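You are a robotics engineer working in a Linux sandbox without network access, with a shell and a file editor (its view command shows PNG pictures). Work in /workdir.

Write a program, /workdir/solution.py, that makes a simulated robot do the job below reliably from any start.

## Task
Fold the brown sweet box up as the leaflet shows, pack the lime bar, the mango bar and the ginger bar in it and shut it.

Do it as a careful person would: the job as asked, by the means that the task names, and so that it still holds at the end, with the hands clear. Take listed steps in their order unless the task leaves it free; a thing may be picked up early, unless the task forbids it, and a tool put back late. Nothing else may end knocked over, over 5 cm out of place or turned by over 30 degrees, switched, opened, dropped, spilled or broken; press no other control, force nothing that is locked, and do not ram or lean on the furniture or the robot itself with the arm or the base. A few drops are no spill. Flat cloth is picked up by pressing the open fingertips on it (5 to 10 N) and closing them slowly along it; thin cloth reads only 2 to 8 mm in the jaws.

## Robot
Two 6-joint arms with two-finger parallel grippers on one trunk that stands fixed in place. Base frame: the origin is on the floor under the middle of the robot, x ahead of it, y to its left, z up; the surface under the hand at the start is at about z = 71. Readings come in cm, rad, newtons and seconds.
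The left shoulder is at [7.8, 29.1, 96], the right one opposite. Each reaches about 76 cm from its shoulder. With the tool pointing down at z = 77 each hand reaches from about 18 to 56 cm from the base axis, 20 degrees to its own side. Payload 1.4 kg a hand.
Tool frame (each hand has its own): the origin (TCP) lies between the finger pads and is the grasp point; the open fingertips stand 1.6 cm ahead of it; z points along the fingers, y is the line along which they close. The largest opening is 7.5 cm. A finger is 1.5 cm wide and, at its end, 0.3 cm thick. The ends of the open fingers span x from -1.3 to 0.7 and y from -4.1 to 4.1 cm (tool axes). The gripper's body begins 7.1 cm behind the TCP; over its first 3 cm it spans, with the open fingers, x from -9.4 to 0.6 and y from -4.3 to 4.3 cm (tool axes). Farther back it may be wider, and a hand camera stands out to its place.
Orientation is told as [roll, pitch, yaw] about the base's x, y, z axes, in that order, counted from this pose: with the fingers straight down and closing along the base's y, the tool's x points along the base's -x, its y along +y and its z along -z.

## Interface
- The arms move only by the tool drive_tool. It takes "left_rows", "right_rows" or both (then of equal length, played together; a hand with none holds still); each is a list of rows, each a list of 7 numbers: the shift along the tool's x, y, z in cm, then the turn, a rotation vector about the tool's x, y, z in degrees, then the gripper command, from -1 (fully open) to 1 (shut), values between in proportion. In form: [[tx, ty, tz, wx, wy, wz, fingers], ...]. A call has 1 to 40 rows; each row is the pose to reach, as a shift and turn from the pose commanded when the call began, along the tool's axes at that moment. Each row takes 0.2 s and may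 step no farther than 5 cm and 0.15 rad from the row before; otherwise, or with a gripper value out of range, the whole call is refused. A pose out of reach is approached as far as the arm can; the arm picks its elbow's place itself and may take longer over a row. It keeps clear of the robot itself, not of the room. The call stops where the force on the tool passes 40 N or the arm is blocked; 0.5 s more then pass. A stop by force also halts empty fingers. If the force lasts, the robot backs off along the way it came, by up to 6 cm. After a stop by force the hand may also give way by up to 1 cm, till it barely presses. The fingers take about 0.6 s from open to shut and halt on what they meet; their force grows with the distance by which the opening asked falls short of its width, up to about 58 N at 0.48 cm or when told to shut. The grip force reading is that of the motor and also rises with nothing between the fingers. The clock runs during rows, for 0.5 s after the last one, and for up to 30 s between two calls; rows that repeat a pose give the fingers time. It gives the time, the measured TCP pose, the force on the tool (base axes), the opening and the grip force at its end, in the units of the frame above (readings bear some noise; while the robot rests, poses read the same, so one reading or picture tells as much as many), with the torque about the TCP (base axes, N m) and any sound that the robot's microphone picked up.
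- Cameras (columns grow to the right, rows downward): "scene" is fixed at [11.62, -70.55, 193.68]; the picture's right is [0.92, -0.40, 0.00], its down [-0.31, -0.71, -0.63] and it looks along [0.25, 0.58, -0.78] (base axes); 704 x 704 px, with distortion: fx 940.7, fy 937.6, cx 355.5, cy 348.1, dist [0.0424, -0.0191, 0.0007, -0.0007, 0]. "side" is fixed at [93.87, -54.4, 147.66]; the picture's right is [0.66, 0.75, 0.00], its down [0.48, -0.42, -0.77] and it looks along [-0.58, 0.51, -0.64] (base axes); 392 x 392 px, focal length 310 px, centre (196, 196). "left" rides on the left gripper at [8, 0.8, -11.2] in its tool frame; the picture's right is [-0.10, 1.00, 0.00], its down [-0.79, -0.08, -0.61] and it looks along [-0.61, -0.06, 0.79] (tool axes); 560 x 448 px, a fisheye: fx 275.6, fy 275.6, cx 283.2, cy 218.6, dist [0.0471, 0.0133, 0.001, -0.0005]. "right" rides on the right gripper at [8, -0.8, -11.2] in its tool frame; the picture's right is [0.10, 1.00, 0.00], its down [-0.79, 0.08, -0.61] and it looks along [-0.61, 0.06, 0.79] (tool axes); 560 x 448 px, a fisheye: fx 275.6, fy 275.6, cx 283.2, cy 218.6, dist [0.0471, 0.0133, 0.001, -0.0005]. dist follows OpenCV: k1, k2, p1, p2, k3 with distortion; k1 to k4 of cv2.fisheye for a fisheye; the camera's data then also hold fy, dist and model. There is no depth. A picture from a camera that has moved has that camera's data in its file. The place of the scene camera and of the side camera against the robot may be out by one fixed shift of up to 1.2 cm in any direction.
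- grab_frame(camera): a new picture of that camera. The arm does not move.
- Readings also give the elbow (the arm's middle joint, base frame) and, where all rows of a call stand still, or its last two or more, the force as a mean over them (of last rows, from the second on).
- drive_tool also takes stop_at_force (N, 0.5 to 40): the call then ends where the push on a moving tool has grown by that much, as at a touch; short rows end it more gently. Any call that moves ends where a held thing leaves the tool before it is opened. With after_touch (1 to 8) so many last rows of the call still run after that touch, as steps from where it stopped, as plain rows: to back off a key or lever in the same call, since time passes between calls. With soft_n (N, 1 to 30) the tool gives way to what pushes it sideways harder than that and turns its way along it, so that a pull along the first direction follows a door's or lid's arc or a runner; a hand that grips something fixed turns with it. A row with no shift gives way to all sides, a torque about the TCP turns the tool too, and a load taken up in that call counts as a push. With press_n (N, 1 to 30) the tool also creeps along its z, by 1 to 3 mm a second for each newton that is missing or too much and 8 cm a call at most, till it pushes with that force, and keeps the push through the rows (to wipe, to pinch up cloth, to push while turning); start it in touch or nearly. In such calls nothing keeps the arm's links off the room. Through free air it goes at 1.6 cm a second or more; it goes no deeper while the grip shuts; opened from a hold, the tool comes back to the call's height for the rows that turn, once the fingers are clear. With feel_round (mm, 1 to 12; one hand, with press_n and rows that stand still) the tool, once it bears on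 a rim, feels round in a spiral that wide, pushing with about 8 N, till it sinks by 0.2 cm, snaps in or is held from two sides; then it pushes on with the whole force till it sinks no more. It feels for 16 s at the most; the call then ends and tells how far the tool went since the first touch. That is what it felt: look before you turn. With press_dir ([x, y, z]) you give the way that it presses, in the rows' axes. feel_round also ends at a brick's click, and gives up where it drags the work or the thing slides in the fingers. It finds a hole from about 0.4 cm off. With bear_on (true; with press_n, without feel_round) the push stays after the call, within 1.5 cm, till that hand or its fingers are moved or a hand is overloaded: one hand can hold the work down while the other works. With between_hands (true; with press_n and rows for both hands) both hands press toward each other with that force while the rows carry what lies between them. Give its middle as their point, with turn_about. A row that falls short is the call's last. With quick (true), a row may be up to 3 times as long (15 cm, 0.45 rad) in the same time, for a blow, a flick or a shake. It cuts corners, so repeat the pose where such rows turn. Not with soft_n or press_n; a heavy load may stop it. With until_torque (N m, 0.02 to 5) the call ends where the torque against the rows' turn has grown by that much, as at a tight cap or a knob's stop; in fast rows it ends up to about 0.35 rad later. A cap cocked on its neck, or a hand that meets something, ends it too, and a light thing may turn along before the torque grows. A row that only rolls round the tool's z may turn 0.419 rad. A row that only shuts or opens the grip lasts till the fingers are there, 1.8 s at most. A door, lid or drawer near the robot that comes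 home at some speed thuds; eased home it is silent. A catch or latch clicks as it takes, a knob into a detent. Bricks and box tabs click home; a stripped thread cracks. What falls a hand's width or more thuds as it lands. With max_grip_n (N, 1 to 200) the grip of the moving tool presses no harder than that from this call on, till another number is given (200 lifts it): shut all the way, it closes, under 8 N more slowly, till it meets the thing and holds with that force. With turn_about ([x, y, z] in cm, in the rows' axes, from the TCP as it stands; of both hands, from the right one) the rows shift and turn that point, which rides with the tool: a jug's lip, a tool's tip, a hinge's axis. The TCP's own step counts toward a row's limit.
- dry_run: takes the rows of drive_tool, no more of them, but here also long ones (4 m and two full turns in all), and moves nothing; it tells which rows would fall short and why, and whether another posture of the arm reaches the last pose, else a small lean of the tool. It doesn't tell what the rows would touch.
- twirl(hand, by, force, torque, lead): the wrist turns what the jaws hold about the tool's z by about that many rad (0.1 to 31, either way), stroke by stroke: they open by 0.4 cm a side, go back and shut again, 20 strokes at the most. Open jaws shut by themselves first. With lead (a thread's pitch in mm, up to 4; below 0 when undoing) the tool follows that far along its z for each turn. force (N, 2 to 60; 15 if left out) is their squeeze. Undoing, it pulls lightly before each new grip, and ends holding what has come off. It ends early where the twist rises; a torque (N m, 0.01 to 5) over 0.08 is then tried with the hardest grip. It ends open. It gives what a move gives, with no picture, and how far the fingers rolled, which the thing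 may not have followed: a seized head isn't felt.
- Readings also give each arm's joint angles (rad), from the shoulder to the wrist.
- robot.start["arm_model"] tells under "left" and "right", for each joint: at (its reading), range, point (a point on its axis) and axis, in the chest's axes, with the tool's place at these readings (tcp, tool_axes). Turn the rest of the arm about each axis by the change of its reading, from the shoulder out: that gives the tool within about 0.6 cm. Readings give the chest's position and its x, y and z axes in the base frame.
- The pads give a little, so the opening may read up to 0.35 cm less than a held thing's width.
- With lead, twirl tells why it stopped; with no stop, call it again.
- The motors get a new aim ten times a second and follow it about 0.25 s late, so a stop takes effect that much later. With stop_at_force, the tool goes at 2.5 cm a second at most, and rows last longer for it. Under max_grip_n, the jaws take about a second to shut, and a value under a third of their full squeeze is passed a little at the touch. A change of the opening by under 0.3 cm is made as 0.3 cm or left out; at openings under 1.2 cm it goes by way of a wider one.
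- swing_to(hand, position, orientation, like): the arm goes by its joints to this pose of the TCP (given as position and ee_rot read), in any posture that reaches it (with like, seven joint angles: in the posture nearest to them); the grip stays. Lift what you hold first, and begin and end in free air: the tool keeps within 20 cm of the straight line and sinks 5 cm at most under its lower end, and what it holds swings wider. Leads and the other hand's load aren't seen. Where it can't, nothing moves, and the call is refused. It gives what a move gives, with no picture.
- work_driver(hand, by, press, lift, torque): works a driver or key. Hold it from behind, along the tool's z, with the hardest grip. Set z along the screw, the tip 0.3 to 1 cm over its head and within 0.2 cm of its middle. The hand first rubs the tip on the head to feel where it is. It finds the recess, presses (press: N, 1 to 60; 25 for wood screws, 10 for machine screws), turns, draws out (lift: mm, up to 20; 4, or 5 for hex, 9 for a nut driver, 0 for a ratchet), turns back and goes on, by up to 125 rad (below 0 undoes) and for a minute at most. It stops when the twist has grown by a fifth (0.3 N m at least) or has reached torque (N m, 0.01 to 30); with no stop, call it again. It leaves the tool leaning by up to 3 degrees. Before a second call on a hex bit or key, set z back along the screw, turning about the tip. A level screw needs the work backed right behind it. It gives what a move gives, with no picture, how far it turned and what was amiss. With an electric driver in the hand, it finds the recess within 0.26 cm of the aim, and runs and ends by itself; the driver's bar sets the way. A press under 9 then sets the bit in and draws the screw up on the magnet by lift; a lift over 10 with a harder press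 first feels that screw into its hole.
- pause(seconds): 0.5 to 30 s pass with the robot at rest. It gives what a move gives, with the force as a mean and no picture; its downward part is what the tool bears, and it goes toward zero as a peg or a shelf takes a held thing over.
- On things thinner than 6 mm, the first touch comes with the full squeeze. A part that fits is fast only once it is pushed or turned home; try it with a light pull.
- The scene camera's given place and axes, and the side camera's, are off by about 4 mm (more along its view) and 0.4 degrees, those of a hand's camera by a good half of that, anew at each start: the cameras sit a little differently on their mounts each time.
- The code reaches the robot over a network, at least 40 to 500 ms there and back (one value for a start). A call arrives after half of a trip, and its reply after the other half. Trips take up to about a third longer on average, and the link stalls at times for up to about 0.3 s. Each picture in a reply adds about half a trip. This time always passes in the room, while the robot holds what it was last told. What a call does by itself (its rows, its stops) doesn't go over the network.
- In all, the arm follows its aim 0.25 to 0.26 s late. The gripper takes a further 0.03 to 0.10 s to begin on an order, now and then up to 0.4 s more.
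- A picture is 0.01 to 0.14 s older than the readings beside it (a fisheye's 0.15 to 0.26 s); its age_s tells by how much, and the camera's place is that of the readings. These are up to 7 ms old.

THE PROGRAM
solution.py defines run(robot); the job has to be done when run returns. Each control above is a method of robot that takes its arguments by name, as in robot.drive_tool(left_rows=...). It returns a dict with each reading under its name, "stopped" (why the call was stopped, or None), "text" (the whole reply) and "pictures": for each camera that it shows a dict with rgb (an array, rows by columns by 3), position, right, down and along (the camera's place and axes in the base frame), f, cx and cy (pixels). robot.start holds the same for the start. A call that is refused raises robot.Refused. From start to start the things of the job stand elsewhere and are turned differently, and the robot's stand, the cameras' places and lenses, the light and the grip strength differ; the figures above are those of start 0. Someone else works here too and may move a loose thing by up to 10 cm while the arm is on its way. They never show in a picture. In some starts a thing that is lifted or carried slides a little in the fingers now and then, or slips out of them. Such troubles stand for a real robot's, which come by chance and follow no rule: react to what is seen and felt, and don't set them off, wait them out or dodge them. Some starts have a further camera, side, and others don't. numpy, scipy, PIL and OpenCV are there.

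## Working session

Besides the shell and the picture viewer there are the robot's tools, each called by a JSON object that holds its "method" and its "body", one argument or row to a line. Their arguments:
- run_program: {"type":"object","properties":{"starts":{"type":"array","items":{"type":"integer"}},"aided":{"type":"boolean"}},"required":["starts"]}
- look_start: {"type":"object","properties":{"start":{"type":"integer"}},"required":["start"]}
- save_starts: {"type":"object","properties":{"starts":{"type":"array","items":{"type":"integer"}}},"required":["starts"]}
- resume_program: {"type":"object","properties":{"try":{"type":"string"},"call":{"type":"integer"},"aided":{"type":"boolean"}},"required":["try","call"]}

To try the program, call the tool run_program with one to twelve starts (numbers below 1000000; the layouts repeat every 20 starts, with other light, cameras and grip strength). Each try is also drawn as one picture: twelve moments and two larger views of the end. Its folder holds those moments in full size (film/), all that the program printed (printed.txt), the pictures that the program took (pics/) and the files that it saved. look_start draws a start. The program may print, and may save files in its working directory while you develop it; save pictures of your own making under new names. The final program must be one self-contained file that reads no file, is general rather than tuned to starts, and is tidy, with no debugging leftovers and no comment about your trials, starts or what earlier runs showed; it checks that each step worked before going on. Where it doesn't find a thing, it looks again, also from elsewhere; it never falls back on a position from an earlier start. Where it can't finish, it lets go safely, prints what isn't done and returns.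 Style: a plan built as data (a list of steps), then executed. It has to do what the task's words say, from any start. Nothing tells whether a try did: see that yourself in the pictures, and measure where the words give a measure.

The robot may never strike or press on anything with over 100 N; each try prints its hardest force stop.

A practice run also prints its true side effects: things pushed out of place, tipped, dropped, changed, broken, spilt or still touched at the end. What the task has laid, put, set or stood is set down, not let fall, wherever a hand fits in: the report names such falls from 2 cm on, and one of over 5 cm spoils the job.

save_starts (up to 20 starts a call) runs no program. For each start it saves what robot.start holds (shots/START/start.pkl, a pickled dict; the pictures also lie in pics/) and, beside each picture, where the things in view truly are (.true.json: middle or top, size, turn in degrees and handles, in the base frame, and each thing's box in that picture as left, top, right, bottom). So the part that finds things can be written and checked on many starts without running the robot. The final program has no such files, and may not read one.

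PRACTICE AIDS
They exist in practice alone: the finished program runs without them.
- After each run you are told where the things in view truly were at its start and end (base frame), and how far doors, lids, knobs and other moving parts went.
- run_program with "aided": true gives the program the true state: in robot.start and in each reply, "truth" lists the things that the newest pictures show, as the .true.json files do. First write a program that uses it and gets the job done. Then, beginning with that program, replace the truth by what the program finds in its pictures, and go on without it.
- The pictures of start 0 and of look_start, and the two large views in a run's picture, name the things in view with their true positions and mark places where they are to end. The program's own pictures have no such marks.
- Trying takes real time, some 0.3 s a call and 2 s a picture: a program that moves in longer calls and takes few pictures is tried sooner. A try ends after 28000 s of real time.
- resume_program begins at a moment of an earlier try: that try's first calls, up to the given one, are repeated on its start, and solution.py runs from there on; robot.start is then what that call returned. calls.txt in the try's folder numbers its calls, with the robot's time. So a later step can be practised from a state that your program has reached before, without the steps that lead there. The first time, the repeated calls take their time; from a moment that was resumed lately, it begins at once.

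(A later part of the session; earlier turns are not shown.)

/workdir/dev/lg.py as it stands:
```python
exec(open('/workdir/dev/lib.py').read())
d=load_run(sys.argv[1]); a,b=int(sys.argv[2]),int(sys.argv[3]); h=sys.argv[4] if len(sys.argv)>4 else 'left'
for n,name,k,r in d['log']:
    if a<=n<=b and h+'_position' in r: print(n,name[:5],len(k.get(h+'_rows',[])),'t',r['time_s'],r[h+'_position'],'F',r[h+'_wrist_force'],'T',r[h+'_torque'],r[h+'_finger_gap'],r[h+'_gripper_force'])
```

```bash
cd /workdir && dev/st.sh 072_start0 lbe rbe | cut -c1-400; python3 dev/lg.py 072_start0 300 325 right;  dev/st.sh 072_start4 rwing liftlid | cut -c1-500
```

```text
== lbe @303 t=638.3
 #306r (41.6 17.8 -10) rs 80/73
 #308 STOP row 17 (right hand): arm was blocked (hand on something outside) fold left back ear in: right hand cannot hold box down #316l (41.8 18.2 -10) rs 77/73
 #319l (41.7 18.2 -10) ls 83/79
 #327l (40.1 17.7 -10) ls 84/80
 #331r (40.1 17.6 -10) ls 83/80
 #333 STOP row 16 (right hand): arm was blocked (hand on something outside) fold left back ear in: right hand cannot hold box down #341l (40.3 17.7 -10) rs 76/73
 r. hold r tip [0.8 -2.12 0.74] gap 0.0 l. #352 true {lbe: 150.1}
 #356l (40.4 18.2 -9) ls 74/75 lbe 89/88

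300 drive 2 t 634.9 [30.45, 6.25, 92.17] F [2.4, 4.6, 0.6] T [-0.03, 0.06, 0.03] 7.49 0.1
301 pause 0 t 636.2 [30.45, 6.24, 92.14] F [0.9, 0.0, 0.1] T [0.0, 0.02, 0.03] 7.49 0.1
303 pause 0 t 638.3 [30.45, 6.24, 92.15] F [0.9, 1.0, 0.0] T [0.04, 0.03, 0.04] 7.49 0.1
304 drive 18 t 642.8 [41.7, 12.69, 80.2] F [-0.1, 0.1, -0.4] T [-0.02, 0.01, -0.02] 0.0 44.6
305 pause 0 t 644.2 [41.7, 12.69, 80.2] F [-0.4, -0.7, 0.7] T [0.01, 0.01, 0.02] 0.0 43.8
307 drive 5 t 646.9 [41.75, 12.83, 74.07] F [0.1, 0.4, 0.6] T [-0.02, 0.0, -0.03] 0.0 44.4
308 drive 17 t 651.6 [42.22, 13.47, 73.97] F [2.0, 0.9, -0.7] T [0.08, -0.01, -0.02] 0.0 44.8
309 drive 1 t 652.7 [42.01, 12.98, 73.71] F [1.5, 0.4, -1.7] T [0.08, 0.03, 0.02] 0.0 44.3
310 drive 7 t 655.0 [39.91, 8.77, 80.42] F [4.1, 3.3, -1.3] T [0.0, -0.07, 0.01] 0.0 44.1
311 drive 27 t 661.3 [27.46, -38.41, 99.33] F [1.0, -0.2, 0.5] T [-0.02, -0.01, -0.01] 7.49 0.0
312 drive 2 t 662.5 [27.69, -39.33, 98.05] F [0.4, 0.8, 0.2] T [0.01, 0.02, -0.01] 7.49 0.1
313 drive 0 t 666.1 [27.69, -39.33, 98.05] F [-1.4, 0.1, 0.9] T [0.02, -0.01, -0.01] 7.49 0.1
314 drive 0 t 667.4 [27.69, -39.33, 98.05] F [0.1, -0.4, 0.4] T [-0.07, 0.01, -0.06] 7.49 0.1
315 pause 0 t 668.7 [27.69, -39.33, 98.05] F [0.2, 0.7, 0.7] T [0.02, 0.04, 0.02] 7.49 0.1
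317 drive 0 t 673.7 [27.69, -39.33, 98.04] F [0.6, 0.4, 0.0] T [-0.04, 0.03, -0.01] 7.49 0.1
318 pause 0 t 675.1 [27.69, -39.33, 98.04] F [-0.3, -0.4, 0.8] T [0.02, 0.01, -0.02] 7.49 0.1
320 drive 0 t 678.6 [27.68, -39.33, 98.04] F [0.3, 0.3, 0.2] T [-0.03, 0.02, -0.03] 7.49 0.0
321 drive 0 t 682.9 [27.68, -39.33, 98.03] F [-0.2, 0.5, 0.3] T [0.02, -0.01, -0.02] 7.49 0.2
322 drive 0 t 685.4 [27.68, -39.33, 98.03] F [-0.2, 0.2, 0.0] T [0.0, -0.03, -0.01] 7.49 0.1
323 drive 0 t 687.3 [27.68, -39.33, 98.03] F [0.1, 0.0, 0.9] T [0.0, -0.02, -0.01] 7.49 0.2
324 drive 0 t 689.1 [27.68, -39.33, 98.03] F [0.3, 0.3, -0.4] T [-0.01, -0.01, -0.01] 7.49 0.0
325 drive 0 t 690.4 [27.68, -39.33, 98.02] F [-0.1, 0.8, 0.5] T [0.03, 0.0, -0.01] 7.49 0.1

== rwing @548 t=1130.5
 #549 right hand out of reach, approached as far as arm can=row 3 (row 3: arm would meet other arm; short by 2. #550 right hand out of reach, approached as far as arm can=row 1 (row 1: arm would meet other arm; short by 2. #551 right hand out of reach, approached as far as arm can=row 1 (row 1: arm would meet other arm; short by 2. #552 right hand out of reach, approached as far as arm can=row 1 (row 1: arm would meet other arm; short by 2. #556l (40.1 11.8 -12) wt 78/88 iw 101/91
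 T0.1/0.1 [3.75 t-4 i-0.1 g3.7 G14 a0] [30 t27 i0.1 g3.6 G9 a30] #572l (40.1 12.0 -11) wt 78/88 iw 101/91 rlw 11
 #575l (40.0 11.9 -11) wt 78/88 iw 101/91
 T0.1/0.4 T-0.3/-0.5 T0.2/0.4 [3.7 t-4 i-0.0 g3.6 G28 a13] [53.2 t40 i0.1 g3.5 G9 a57] #595l (40.1 11.9 -11) wt 78/88 iw 101/91 rlw 27
 #598l (40.0 11.8 -12) wt 78/88 iw 101/91
 T0.3/0.2 [3.35 t-3 i-0.1 g3.1 G21 a32] [52.3 t22 i-0.0 g3.1 G5 a58] #613l (40.1 11.9 -11) wt 78/88 iw 101/91
 #616l (40.1 11.9 -11) rbe 92/88 wt 78/88 iw 101/91
 T0.1/0.0 [3.31 t-3 i-0.2 g3.1 G17 a33] #624 STOP l-left [53.4 t22 i-0.3 g2.9 G4 a59] #633l (39.7 11.9 -11) wt 78/88 iw 101/91
 #636l (39.7 11.9 -11) wt 78/88 iw 101/91
 T-0.2/0.0 [3.22 t-4 i-0.1 g2.8 G6 a39] [2.95 t-3 i-0.0 g2.7 G9 a41] [2.73 t-4 i-0.3 g2.2 G3 a52] [86.5 t-3 i-0.5 g0.2 G32 a86] #652l (39.1 12.0 -10) wt 78/88 iw 101/91 rlw 50/49
 #655l (39.0 11.9 -10) wt 78/88 iw 101/91
 [78 t0 i-3.9 g4.9 G0 a73] [105 t30 i-3.7 g4.6 G0 a100] [146 t31 i-3.3 g2.3 G1 a138] [159 t30 i-3.2 g1.6 G0 a154] [166 t31 i-3.1 g1.3 G0 a159] [166 t31 i-3.1 g1.3 G0 a159] #669l (39.1 12.0 -10) wt 78/88 iw 101/91 rlw 95/94

== lwing @670 t=1383.6
 #675l (39.0 11.8 -10) wt 78/88 iw 101/91
 #683l (42.3 11.2 -13) wt 78/88 iw 101/91
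 l. T0.3/-0.0 [3.75 t-4 i0.6 g3.7 G13 a0] [24 t21 i0.8 g3.6 G8 a24] #701l (42.0 11.4 -12) wt 78/88 llw 7/9
 l. T0.1/-0.1 [3.74 t-2 i-0.1 g3.7 G17 a10] [43.5 t34 i0.1 g3.6 G8 a47] #721l (42.0 11.4 -12) wt 78/88 llw 21/24
 l. T0.2/-0.1 [3.54 t-2 i-0.1 g3.4 G19 a25] [57.1 t35 i0.0 g3.2 G6 a63] #741l (42.1 11.3 -12) wt 78/88 llw 31/35
 #744l (42.1 11.4 -12) llw 31/35
 T0.3/0.0 [3.27 t-2 i-0.1 g2.9 G5 a39] [86.5 t-2 i-0.2 g0.2 G32 a87] #756l (42.6 11.0 -13) wt 78/88 llw 50/50
 l. [78 t0 i-4.1 g5.0 G0 a76] [105 t28 i-4.0 g4.5 G0 a103] [146 t28 i-4.0 g2.4 G0 a149] [159 t22 i-4.0 g2.0 G0 a160] [166 t16 i-4.0 g2.0 G0 a164] [166 t16 i-4.0 g2.0 G0 a164] #773l (42.7 11.0 -13) wt 78/88 llw 100/98

== flap @774 t=1608.8
 #777l (42.7 11.0 -12) iw 101/91
 T0.2/0.2 [3.73 t-3 i0.2 g3.9 G19 a0] [30 t25 i0.2 g3.6 G11 a28] #793l (42.7 11.2 -13) rbe 91/88 wt 78/88 iw 102/91 lf 11/12
 #796l (42.7 11.2 -12) rbe 91/88 iw 102/91
 T-0.1/0.1 [3.69 t-3 i-0.1 g3.7 G16 a12] [40.5 t27 i-0.1 g3.5 G9 a42] #812l (42.7 11.1 -13) rbe 92/88 wt 79/88 iw 102/91 lf 19/21
 #815l (42.7 11.1 -12) rbe 92/88 iw 102/91
 T-0.1/0.1 [3.54 t-4 i0.0 g3.4 G22 a21] [56 t32 i-0.2 g3.3 G8 a58] #832l (42.7 11.1 -12) rbe 92/88 wt 79/88 iw 102/91 lf 30/31
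 #835l (42.8 11.0 -12) rbe 92/88 iw 102/91
 T-0.1/0.1 [3.23 t-4 i-0.0 g3.0 G19 a33] #844 STOP l-left [61.4 t27 i-0.3 g3.0 G8 a61] #853l (42.4 10.8 -13) rbe 92/88 wt 79/88 iw 102/91 lf 40/40
 #856l (42.4 10.8 -13) rbe 92/88 iw 102/91
 [78 t-0 i-3.7 g4.5 G0 a75] [105 t28 i-3.8 g4.1 G0 a104] [106 t30 i-3.8 g4.3 G0 a102] [113 t30 i-3.8 g3.7 G0 a111] [113 t30 i-3.8 g3.7 G0 a111] #869l (42.6 10.9 -13) wt 79/88 iw 102/91 lf 64/65
```

```bash
cd /workdir && cp -r src src_ctx14 && cat dev/mock.py dev/t32.py; cat src/m_lid.py src/o_shut.py
```

```text
# kinematic dry test of planning code (no pictures): returns a rig with the box at a pose
exec(open('/workdir/dev/lib.py').read())
class FakeRobot:
    def __init__(s,st): s.start=load_start(st)
def where(*a): pass
peek=tell=where
def put(rig,h,way):
    arm=rig.arms[h]; true,aim,load,_=arm.plan(way,arm.seed(way.tip)); arm.q=arm.aim=aim; arm.load=load; arm.command=aim+load/STIFFNESS; arm.gap=arm.opening=way.gap
    full=0.01*arm.jacobian(true).T@way.wrench(); z=way.R[:,2]; w=rig.world
    return f"{h[0]} at {w.local(way.tip).round(1)} tilt {np.degrees(np.arccos(-z[2])):.0f} az {heading(z)-w.yaw:.0f} x {heading(way.R[:,0])-w.yaw:.0f} q {np.degrees(true).round()} cap {np.linalg.norm(load)/(np.linalg.norm(full)+1e-9):.2f}"
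def fake(st=1,x=48,y=18,yaw=-6,**ang):
    rig=Rig(FakeRobot(st)); rig.world.x[:4]=x,y,73.15,np.radians(yaw)
    for k,v in ang.items(): rig.world.expect(k.replace('_',' '),v,1)
    for h in HANDS:
        arm=rig.arms[h]; az=25*np.sign(arm.points[0,1]); put(rig,h,Way(np.r_[arm.points[0,:2]+24*np.array([cos(az),sin(az)]),96],leaning(az,0,0),7))
    rig.approach=lambda h,plan,done=lambda:False: None if done() else plan(); rig.look=lambda h: True
    def move(h,ways,*a,**k): rig.said=put(rig,h,ways[-1]); return True
    rig.move=move; rig.wait=lambda s:0
    return rig
def why(rig,hand,ways,coming=None):
    arm=rig.arms[hand]; other=rig.arms[OTHER[hand]].room(coming); q=arm.seed(ways[0].tip); worst={}
    for k,way in enumerate(ways):
        q,aim,load,miss=arm.plan(way,q); c=aim+load/STIFFNESS; room=np.minimum(np.minimum(aim,c)-arm.range[:,0],arm.range[:,1]-np.maximum(aim,c)); b=arm.balls(q,c)
        ap=np.linalg.norm(b[:,None,:3]-other[:,:3],axis=2)-b[:,None,3]-other[:,3]
        for n,v in ((f'J{room.argmin()+1}',room.min()),('miss',0.2-miss),('J4stop',WRIST_STOP-q[3]),('elbow',(min(aim[2],c[2])-0.35)/2),('beam',(b[:10,0]-b[:10,3]).min()/40-0.35),('apart',(ap.min()-1)/25)):
            if v<worst.get(n,(0.12,))[0]: worst[n]=(v,k)
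    return ' '.join(f'{n}={v:.2f}@{k}' for n,(v,k) in worst.items()) or 'ok'
def verbose(n=8):
    def choose(self,hand,options,what,coming=None):
        print('   ',what,' | '.join(why(self,hand,o[0],coming) for o in options[:n])); return CH(self,hand,options,what,coming)
    Rig.choose=choose if n else CH
CH=Rig.choose
def snapped(run,step,st=1):
    d=load_run(run); n,(name,blob,key)=[(n,s) for n,s in d['snaps'].items() if s[0]==step][0]
    r=fake(st); D=unp(blob); D.pop('robot'); r.__dict__.update(D); r.world.__dict__.setdefault('locked',np.zeros(14,bool)); return r
__name__='x'
exec(open('/workdir/dev/t31.py').read())
PL0=list(PLAN)
def off(dx,dy,dyaw):
    # the box ends up off its place by this much after each slide
    def sb(rig,x,y,yaw):
        rig.world.x[[0,1,3]]=x+dx,y+dy,np.radians(yaw+dyaw)
    def pb(rig):
        x,y,yaw,slack,_=rig.place
        if slack<2: rig.world.x[[0,1,3]]=x,y,np.radians(yaw)
        elif slack<3: sb(rig,x,y,yaw)
    globals()['place_box']=pb
def print(*a,**k):
    if ':' in str(a[0]) or 'False' in str(a[0]): _p('    ',*a,**k)
for d in ((0,0,0),(2,0,0),(-1.2,1.5,5),(-1.2,-1.5,-5),(1.5,1.5,-5),(1.5,1.5,5),(1.5,-1.5,5),(1.5,-1.5,-5))[int(sys.argv[1])::2]:
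    _p(d); off(*d); dry(1,48,18,-6)


# ---------------------------------------------------------------- the lid

LID_LENGTH = 13.3


def lift_lid(rig):
    """Takes the near wing by its faces and swings the lid up by it till the back wall's crease gives."""
    world = rig.world

    def holding(flip, lean, angle, gap=0.0, lift=0.0):
        point, out, normal = world.spot('left lid wing', 1.4, 1.0, {'back wall': angle})
        _, along, up = world.spot('lid', 0, changed={'back wall': angle})
        return Way(point, frame(-out * cos(lean) - along * sin(lean), flip * normal), gap, lift * up)

    def plan():
        start, options = world.angle('back wall'), []
        for flip in (1, -1):
            for lean in (28, 20, 12):
                around = holding(flip, lean, start, 3.5)
                lift = [holding(flip, lean, angle, 0, np.interp(angle, (start, start + 20), (0, 2.3))) for angle in np.linspace(start, 44, 9)]
                if around.clearance(world.rims(['left lid wing'])) > 0.2:
                    options.append((lift[::4], 0.003 * lean, ([around.moved(-6 * around.R[:, 2]), around], lift)))
        return rig.choose('left', options, 'the lid')

    def act(down, lift):
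        rig.move('left', down, speed=1.5, max_grip_n=18)
        rig.move('left', lift[:1], rest=6)
        rig.move('left', lift[1:], speed=0.8, spin=0.06)
        rig.wait(4)
        rig.move('left', [way.moved(force=(0, 0, 0)) for way in lift[-2:4:-1]], speed=1.0, spin=0.06)
        rig.move('left', [Way(*rig.arms['left'].pose(), 3.5)], rest=3)
        rig.lift_off('left', 6)
        world.stir(0.5)
        world.expect('back wall', 19, 8)
        world.expect('lid', 0, 6)

    rig.achieve('left', plan, act, lambda: world.beyond('back wall', 13), 'the lid does not come up')


def behind_lid(world, R, gap, back, lid, radius, push=0.0):
    """The upper fingertip on the lid as it stands at these angles; an open lower one stays behind the back wall."""
    lower = -gap * R[:, 1] * np.sign(R[2, 1])
    if gap > 0 and lid > 20:
        radius = min(radius, (lower @ world.axes[:, 1] - 0.1) / sin(lid))
    point, out, normal = world.spot('lid', radius, changed={'back wall': back, 'lid': lid})
    fingers = FINGERS @ R.T
    reach = (fingers[fingers @ out < LID_LENGTH - radius] @ normal).max() + HALF_CARD
    return Way(point - reach * normal + lower / 2, R, gap, push * normal, point)


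def plan_lid(rig, arc, gap=0.0):
    """Ways that bring the left fingers behind the lid, and push it along an arc of (back wall, lid, radius, push)."""
    world, options = rig.world, []
    back, lid = world.angle('back wall'), world.angle('lid')
    edge, _, normal = world.spot('lid', LID_LENGTH)
    for tilt in (38, 33) if gap else (48, 42, 36):
        for azimuth in (-90, -75, -60):
            for roll in (-90,) if gap else (-135, -110, -90):
                R = leaning(world.yaw + azimuth, tilt, roll)
                near = behind_lid(world, R, gap, back, lid, 12).moved(-1.2 * normal)
                far = near.moved(max(0, (edge - near.at) @ world.axes[:, 1] + 1.8) * world.axes[:, 1] + EZ)
                push = [behind_lid(world, R, gap, *step) for step in arc if step[0] + step[1] > back + lid + 5 or step is arc[-1]]
                if (np.vstack([FINGERS, HAND_POINTS[2:]]) @ R.T + near.tip)[:, 2].min() > world.origin[2] + 0.8:
                    options.append(([far, near] + push[::2], 0.003 * tilt - 0.001 * azimuth - 0.0005 * abs(roll + 90), ([far, near], push)))
    return rig.choose('left', options, 'the lid')


def raise_back(rig):
    """Pushes the lid from behind till the back wall stands and the lid's own crease has given."""
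    world = rig.world
    arc = [(25, 0, 11.5, 0.5), (37, 0, 10.5, 1), (50, 2, 9, 1.5), (65, 4, 8, 2.5), (78, 6, 7.5, 3), (90, 10, 7.5, 3.5), (90, 25, 7.5, 3.5)]

    def act(down, push):
        rig.move('left', down, speed=1.5, max_grip_n=10)
        rig.move('left', push, speed=1.0)
        peek(rig, 'right')  # DEV
        rig.wait(4)
        rig.move('left', [way.moved(force=(0, 0, 0)) for way in push[::-1]] + down[::-1], speed=1.5)
        world.stir(0.5)
        world.expect('back wall', 46, 8)
        world.expect('lid', 10, 8)

    rig.achieve('left', lambda: plan_lid(rig, arc), act, lambda: world.beyond('back wall', 38), 'the back wall does not stay up')


# ---------------------------------------------------------------- shutting the box

TUCKED = 106


def on_flap(world, R, lid, flap, push=0.0):
    """Shut fingertips on the outer face of the lid's flap."""
    point, _, normal = world.spot('lid flap', 2.9, changed={'lid': lid, 'lid flap': flap})
    return Way(point - 0.35 * normal, R, 0, push * normal)


def tuck_in(rig):
    """The left hand lowers the lid and backs the box up, while the right one pushes the flap in behind the front wall."""
    world, across = rig.world, rig.world.axes[:, 1]
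    arc = [(58, 12, 11.5, 0.6), (72, 15, 10.5, 1), (86, 20, 9.5, 1.5), (90, 35, 8, 1.8), (90, 50, 6.2, 2.2), (90, 62, 6, 2.4)]

    def strokes(flip, tilt):
        return [[facing(world, flip, y, z, tilt) for y, z in ((-10, 6), (-7.7, 3.5), (-11, 4), (-11, 10), (-5.7, 5.5))]]

    def backing(lid, push, against):
        way = behind_lid(world, lower[0].R, OPEN, 89, lid, 9, push)
        return way.moved(force=way.force - against * across)

    rig.travel('right', plan_front(rig, strokes, 'the front wall')[0][0], over=8)
    fence, = rig.approach('right', lambda: plan_front(rig, strokes, 'the front wall'))
    rig.move('right', fence[1:2], speed=1.0, max_grip_n=10)
    down, lower = rig.approach('left', lambda: plan_lid(rig, arc, OPEN))
    rig.move('left', down, speed=1.5)
    rig.move('left', lower, speed=1.0)
    left, right = rig.guide('left', lower[-1:], 2, speed=0.8), np.zeros(3)
    rig.move('right', fence[2:4], speed=1.5)
    world.stir(0.3, 1)
    world.expect('back wall', 89, 1)
    world.expect('lid', 63, 6)
    rig.look('right')
    start, rest = world.angle('lid'), world.angle('lid flap')
    rig.move('right', [on_flap(world, fence[0].R, start, rest - 25)], speed=1.2)
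    steps = [(start, flap) for flap in np.linspace(rest + 5, TUCKED, 5)] + [(lid, TUCKED) for lid in np.linspace(start, 74.5, 5)[1:]]
    for lid, flap in steps:
        force = np.clip(flap - rest, 5, 38) / 6
        right = rig.guide('right', [on_flap(world, fence[0].R, lid, flap, force)], 4, right, speed=0.7)
        left = rig.guide('left', [backing(lid, 2.4, 0.6 * force)], 4, left, speed=0.7)
    rig.guide('left', [backing(79, 4, 3)], 5, left, speed=0.7)
    rig.move('left', [backing(79, 4, 0)], speed=1.0)
    here = Way(*rig.arms['right'].pose(), 0)
    rig.move('right', [here.moved(-height * here.R[:, 2]) for height in (1, 5)], speed=1.0)
    rig.lift_off('left', 7)
    world.stir(0.5, 2)
    world.expect('back wall', 85, 3)
    world.expect('lid flap', 94, 5)
    rig.measure('right', 'lid', 82, 6)
    rig.park('left')


def press_lid(rig):
    """Presses the lid home by its front edge."""
    world = rig.world

    def strokes(flip, tilt):
        _, y, z = world.local(world.spot('lid', 11.8)[0])
        return [[facing(world, flip, y, z + 2.5, tilt), facing(world, flip, -4.4, 4.95, tilt, press=3)]]

    ways, = rig.approach('right', lambda: plan_front(rig, strokes, 'the lid'))
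    rig.move('right', ways, speed=0.8, max_grip_n=10)
    rig.insist('right', ways[-1], -EZ, 12)
    where(rig, 'right', 'pressed'); peek(rig, 'right')  # DEV
    rig.wait(4)
    rig.lift_off('right', 7)
    rig.wait(3)
    world.stir(0.3, 1)
    world.expect('back wall', 87.5, 1)
    world.expect('lid flap', 87, 2)
    rig.measure('right', 'lid', 92, 5)


def shut_box(rig):
    world = rig.world

    def lowered():
        return world.angle('back wall') + world.angle('lid')

    for _ in range(3):
        if lowered() < 160:
            tuck_in(rig)
        if lowered() >= 160:
            press_lid(rig)
        if lowered() > 175 and world.doubt('lid') < 4:
            return
    raise Failed('the lid does not stay shut')
```

```bash
cd /workdir && sed -n 1,253p src/d_fit.py
```

```text
# ---------------------------------------------------------------- fitting the box to a picture

class View:
    """A picture of a hand camera. Points are given in the camera's axes."""

    def __init__(self, picture, covers=()):
        self.picture = picture
        self.rgb = cv2.GaussianBlur(picture['rgb'].astype(np.float32), (0, 0), 0.7)
        red, green, blue = cv2.split(cv2.GaussianBlur(self.rgb, (0, 0), 0.8) + 3)
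        warm, yellow = np.log(red / green), np.log(green / blue)
        card = (warm > 0.02) & (warm < 0.42) & (yellow > 0.17) & (yellow > 0.95 * warm)
        level = np.percentile(red[card], 70) if card.sum() > 2000 else 150
        blocked = (red < 0.42 * level) & (yellow + warm < 0.4) | (red < 0.2 * level)
        self.card = (card & (red > 0.2 * level)).astype(np.float32)
        self.open = np.ones_like(red)
        for points in covers:
            ahead = points[unit(points)[:, 2] > 0.15]
            if len(ahead) > 2:
                cv2.fillConvexPoly(self.open, cv2.convexHull(self.project(ahead).astype(np.int32)), 0)
        self.free = self.open * ~blocked
        self.tan, self.hue = ((self.rgb[..., 1] - k * self.rgb[..., 2]).clip(0) + 0.07 * level for k in (0.55, 0.88))
        self.chroma = ((green + 3) ** 2 / (red + 3) / (blue + 3)) ** 1.2

    def project(self, points):
        p, k = self.picture, self.picture['dist']
        radius = np.hypot(points[..., 0], points[..., 1]) + 1e-9
        angle = np.arctan2(radius, points[..., 2]).clip(0, 1.45)
        a2 = angle * angle
        scale = angle * (1 + a2 * (k[0] + a2 * (k[1] + a2 * (k[2] + a2 * k[3])))) / radius
        return points[..., :2] * scale[..., None] * (p['f'], p.get('fy', p['f'])) + (p['cx'], p['cy'])

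    def rays(self, pixels):
        p, k = self.picture, self.picture['dist']
        flat = (pixels - (p['cx'], p['cy'])) / (p['f'], p.get('fy', p['f']))
        angles = np.linspace(0, 1.45, 100)
        angle = np.interp(np.linalg.norm(flat, axis=1), angles * np.polyval([*k[3::-1], 1], angles ** 2), angles)
        return np.column_stack([unit(flat) * np.sin(angle)[:, None], np.cos(angle)])

    @staticmethod
    def read(image, pixels):
        flat = pixels.reshape(len(pixels), -1, 2).astype(np.float32)
        return cv2.remap(image, flat, None, cv2.INTER_LINEAR).reshape(pixels.shape[:-1])


class Edges:
    """The edges of the box that a view should show.

    Faces that look up are bright and upright ones mostly dark, which tells the sense of most steps across them.
    """

    def __init__(self, view, R0, t0, angles, panels=None):
        B = BLANK
        R, t = B.fold(R0, t0, angles)
        side = -np.sign(np.einsum('ki,ki->k', R[:, :, 2], t))
        faces = R[:, :, 2] * side[:, None]
        light = (faces @ R0[:, 2]).clip(0, 1)
        pick = np.arange(len(B.owner)) if panels is None else np.flatnonzero(panels[B.owner])
        owner, crease, parent = B.owner[pick], B.crease[pick], B.parent[B.owner[pick]]
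        middle = np.einsum('nij,nj->ni', R[owner], B.points[pick]) + t[owner]
        out, face = np.einsum('nij,nj->ni', R[owner], B.normals[pick]), faces[owner]
        along = cross(out, face)
        aside = unit(cross(middle, along))
        aside *= np.sign((aside * (out - 0.05 * face)).sum(1))[:, None]
        face_seen, cut_seen = (aside * out).sum(1), -(aside * face).sum(1) * ~crease
        fold = crease & (side[parent] == side[owner])
        corner = (face + faces[parent]) / (1 + (face * faces[parent]).sum(1)).clip(0.5)[:, None]
        near = middle + HALF_CARD * np.where(fold[:, None], corner, np.where(crease[:, None], aside, face))
        far = np.where(crease[:, None], near, middle - HALF_CARD * face)
        ahead, met = (part.reshape(3, -1) for part in B.depth(
            R, t, np.vstack([near - 0.1 * aside, near + 0.4 * aside, far + 0.15 * aside]), np.tile(owner, 3)))
        own, rim, behind = light[owner], 0.75 * (out @ R0[:, 2]).clip(0, 1), np.where(np.isinf(ahead), 0.2, light[met])
        cut, alone = cut_seen > 0.25, np.isinf(ahead[1]) & (np.isinf(ahead[2]) | ~crease)
        first = (ahead[0] < 0.3) & (face_seen > 0.08) & ((ahead[1] < 0.3) | fold & (met[1] == parent))
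        first &= cut | alone | (np.abs(own - behind[1]) > 0.45) & np.isfinite(ahead[1]) & (fold | (ahead[0] < 0))
        second = (cut_seen > 0.4) & (ahead[2] < -0.3) & (np.isfinite(ahead[2]) | (own < 0.45))
        points = np.vstack([near, far])
        pixels = view.project(points)
        shown = np.r_[first, second] & (np.abs(pixels - (280, 224)) < (274, 218)).all(1) & (unit(points)[:, 2] > 0.5)
        keep, step = np.flatnonzero(shown) % len(pick), np.r_[own - np.where(cut, rim, behind[1]), rim - behind[2]][shown]
        self.outline = np.r_[alone & ((own >= 0.45) | (cut_seen <= 0.4)), np.isinf(ahead[2])][shown]
        self.sure = self.outline | np.r_[~cut, np.zeros(len(pick), bool)][shown]
        self.signed, self.edge = np.abs(step) > 0.25, np.r_[B.edge[pick], 200 + B.edge[pick]][shown]
        self.points, self.pixels, self.owner = points[shown], pixels[shown], owner[keep]
        self.aside = aside[keep] * np.where(self.outline | (step > -0.25), 1, -1)[:, None]
        self.signed &= ~self.outline | (step > 0)
        self.along = (view.project(self.points + 0.02 * along[keep]) - self.pixels) / 0.02
        self.normal = unit(self.along[:, ::-1] * (1, -1))
        scale = ((view.project(self.points + 0.02 * self.aside) - self.pixels) * self.normal).sum(1) / 0.02
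        self.normal *= np.sign(scale)[:, None]
        self.scale = np.abs(scale)
        self.weight = np.minimum(1, np.linalg.norm(self.along, axis=1) / 8)
        self.view, self.R, self.t = view, R, t

    def jacobian(self):
        """Pixels across each edge for a shift and a turn of the box, in its axes, and for each crease."""
        B, R, t = BLANK, self.R, self.t
        force = self.aside * self.scale[:, None]
        axes = np.einsum('kij,kj->ki', R, B.axis)[1:]
        pivots = (np.einsum('kij,kj->ki', R, B.pivot) + t)[1:]
        moment = cross(self.points, force)
        creases = (moment @ axes.T - force @ cross(axes, pivots).T) * B.below[1:, self.owner].T
        return np.hstack([force @ R[0], cross(self.points - t[0], force) @ R[0], creases])

    def search(self, image, reach, count=4):
        """The strongest steps across each edge: their offsets and strengths, and whether the edge is in sight."""
        view, offsets = self.view, np.arange(-2 * reach - 6, 2 * reach + 11) / 2
        line = self.pixels[:, None] + offsets[:, None] * self.normal[:, None]
        tan = sum(view.read(image, line + k * self.along[:, None]) for k in (-0.2, -0.1, 0, 0.1, 0.2))
        card, free = view.read(view.card, line), view.read(view.free, line)
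        inner, outer = tan[:, 3:-11], tan[:, 7:-7]
        rise = np.where(self.signed[:, None] | (image is not view.tan), inner - outer, np.abs(inner - outer))
        step = rise / (inner + outer + 1e-3)
        before, here, after = rise[:, :-2], rise[:, 1:-1], rise[:, 2:]
        strength = ((step[:, 1:-1] - 0.025) / 0.09).clip(0, 1.3) * (here >= before) * (here > after)
        strength *= card[:, 1:-15] * np.maximum(free[:, 15:-1], free[:, 12:-4])
        place = offsets[6:-10] + 0.25 * (before - after) / np.minimum(before - 2 * here + after, -1e-6)
        best = np.argsort(-strength * (1 - 0.3 * np.abs(offsets[6:-10]) / reach), 1)[:, :count]
        middle = 2 * reach + 6
        in_sight = free[:, middle - 5] * np.maximum(free[:, middle + 9], free[:, middle + 6]) > 0.5
        strength = np.take_along_axis(strength, best, 1)
        return np.take_along_axis(place, best, 1) * (strength > 0), strength, in_sight

    def support(self, width=1.3):
        """How well the picture bears out each edge, from 0 to 1, and whether it is in sight."""
        if len(self.pixels) == 0:
            return np.zeros(0), np.zeros(0, bool)
        support = 0
        for image in (self.view.tan, self.view.hue, self.view.chroma):
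            place, strength, in_sight = self.search(image, 4, 2)
            support = np.maximum(support, (strength.clip(0, 1) * np.exp(-0.5 * (place / width) ** 2)).max(1))
        return support, in_sight

    def score(self, width=1.3):
        if len(self.pixels) == 0:
            return 0.0
        support, in_sight = self.support(width)
        card_beyond = self.view.read(self.view.card, self.pixels + 5 * self.normal)
        merit = np.where(self.outline, support - 0.35 - 0.5 * card_beyond, 0.6 * (support - 0.25))
        return float((self.weight * in_sight * merit).sum())


class Fit:
    """The box in a view. Its unknowns are a shift, a turn and the creases' angles, counted from a first guess."""

    def __init__(self, view, R0, t0, angles, spread):
        self.view, self.R0, self.t0, self.angles0 = view, R0, t0, angles
        self.spread, self.prior = spread, np.linalg.inv(spread)
        self.x = np.zeros(len(spread))
        self.information = np.zeros_like(spread)

    def state(self, x=None):
        x = self.x if x is None else x
        return self.R0 @ exp_rot(x[3:6]), self.t0 + self.R0 @ x[:3], self.angles0 + np.r_[0, np.degrees(x[6:])]

    def edges(self, x=None, panels=None):
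        return Edges(self.view, *self.state(x), panels)

    def refine(self, spread, panels=None, tries=1):
        """Pulls the edges onto the steps that lie within the given spread, from several beginnings."""
        edges = self.edges(panels=panels)
        if len(edges.pixels) < 10:
            return
        J = edges.jacobian()
        wide = np.sqrt(np.einsum('ni,ij,nj->n', J, spread, J))
        reach = int(np.clip(2.5 * np.percentile(wide, 85), 4, 40))
        by_light, by_colour = edges.search(self.view.tan, reach), edges.search(self.view.chroma, reach, 2)
        place = np.hstack([by_light[0], by_colour[0]])
        strength = np.hstack([by_light[1], 0.5 * by_colour[1] * edges.outline[:, None]])
        share = edges.weight / (1 + np.bincount(edges.edge)[edges.edge] / 5)
        noise = 0.25 + 0.015 * edges.scale
        d = np.random.default_rng(0).standard_normal((tries, len(spread))) @ np.linalg.cholesky(spread).T
        d[0] = 0
        first = np.clip(np.median(wide) / (2 if tries > 1 else 1), 1.5, 7)
        for width in np.r_[np.geomspace(first, 1.0, 7), 0.8]:
            miss = place - (d @ J.T)[..., None]
            liking = strength * np.exp(-0.5 * (miss / width) ** 2)
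            miss = np.take_along_axis(miss, liking.argmax(2)[..., None], 2)[..., 0]
            liking = liking.max(2).clip(0, 1)
            w = liking * share / (noise ** 2 + (width - 0.8) ** 2)
            information = (J.T * w[:, None]) @ J
            pull = (w * miss) @ J - (self.x + d) @ self.prior
            d += np.linalg.solve(information + self.prior, pull[..., None])[..., 0]
        cost = np.einsum('mi,ij,mj->m', self.x + d, self.prior, self.x + d)
        best = np.argmax(liking @ edges.weight - 0.5 * cost)
        self.x, self.information = self.x + d[best], information[best]

    def left_over(self):
        return np.linalg.inv(self.information + self.prior)

    def swing(self, panel):
        """Tries all likely angles of one crease. Tells whether one of them stands out."""
        k = 5 + panel
        sigma, angles = np.sqrt(self.spread[k, k]), np.radians(np.arange(-9, 180, 1.5) - self.angles0[panel])
        angles, expected = angles[np.abs(angles) < 4 * sigma], self.edges(panels=BLANK.below[panel])
        if expected.weight @ expected.support()[1] < 3:
            return False
        merits = np.array([self.edges(np.r_[self.x[:k], angle, self.x[k + 1:]], BLANK.below[panel]).score(1.8)
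                           for angle in angles]) - 0.4 * (angles / sigma) ** 2
        best = np.argmax(merits)
        clear = merits[best] > merits[np.abs(angles - angles[best]) > 0.14].max(initial=0) + 1.5
        self.x[k] = angles[best] if clear else 0
        return clear

    def places(self):
        """The likeliest places of the box on the table, far round the first guess."""
        edges = self.edges()
        R, t, angles = self.state()
        flat_R, flat_t = BLANK.fold(np.eye(3), np.zeros(3), angles)
        pick = np.flatnonzero(~BLANK.crease | (angles[BLANK.owner] > 30))[::3]
        owner = BLANK.owner[pick]
        points = np.einsum('nij,nj->ni', flat_R[owner], BLANK.points[pick]) + flat_t[owner]
        along = np.einsum('nij,nj->ni', flat_R[owner], cross(EZ, BLANK.normals[pick]))
        shifts = np.array([(x, y, 0) for x in np.arange(-14, 14.1) for y in np.arange(-14, 14.1)])
        tan, found = cv2.GaussianBlur(self.view.tan * (0.7 + 0.3 * self.view.card), (0, 0), 1.5), []
        for yaw in np.arange(-44, 45, 4.0):
            Q = R @ turn(EZ, yaw)
            aside = unit(cross(points @ Q.T + t, along @ Q.T))
            aside *= np.sign((aside * (np.einsum('nij,nj->ni', flat_R[owner], BLANK.normals[pick]) @ Q.T)).sum(1))[:, None]
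            outline = np.isinf(BLANK.depth(Q @ flat_R, flat_t @ Q.T + t, points @ Q.T + t + 0.8 * aside, -1)[0])
            where = (points @ Q.T)[outline] + (t + shifts @ R.T)[:, None]
            inner, outer = (self.view.project(where + k * aside[outline]) for k in (-0.8, 0.8))
            a, b = self.view.read(tan, inner), self.view.read(tan, outer)
            step = np.tanh(8 * (a - b) / (a + b + 1e-3))
            in_sight = self.view.read(self.view.free, inner) * self.view.read(self.view.free, outer)
            score = (in_sight * (np.minimum(step, self.view.read(self.view.card, inner)) - 0.3)).sum(1)
            found += [(score[i], np.r_[shifts[i], 0, 0, np.radians(yaw)]) for i in np.argsort(-score)[:3]]
        best = []
        for _, x in sorted(found, key=lambda item: -item[0]):
            if len(best) < 4 and all(np.abs((x - y) * (1, 1, 1, 1, 1, 16)).max() > 1.5 for y in best):
                best.append(x)
        return best

    def solve(self):
        """Fits the panels that are well known first, then finds the others. Gives the share of the outline seen."""
        loose = [i for i in range(1, len(BLANK.names)) if self.spread[5 + i, 5 + i] > np.radians(4) ** 2]
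        firm = ~BLANK.below[loose].any(0)
        self.refine(self.spread, firm, tries=40)
        if loose:
            self.refine(4 * self.left_over(), firm)
        found = {panel: self.swing(panel) for panel in loose + (loose if len(loose) > 1 else [])}
        known = ~BLANK.below[[panel for panel in loose if not found[panel]]].any(0)
        near = self.left_over() * 4
        near = np.linalg.inv(np.linalg.inv(near) + np.diag([0] * 6 + [np.radians(2.5) ** -2] * (len(near) - 6)))
        self.refine(near, known, tries=12)
        self.refine(self.left_over(), known)
        edges = self.edges(panels=known)
        support, in_sight = edges.support()
        weight = edges.weight * in_sight * np.where(edges.outline, 1, edges.sure * (0.25 + 0.5 * support))
        self.seen, self.share = weight.sum(), (weight * support).sum() / (weight.sum() + 5)
        self.merit = (weight * (support - 0.4)).sum()
        return self
```

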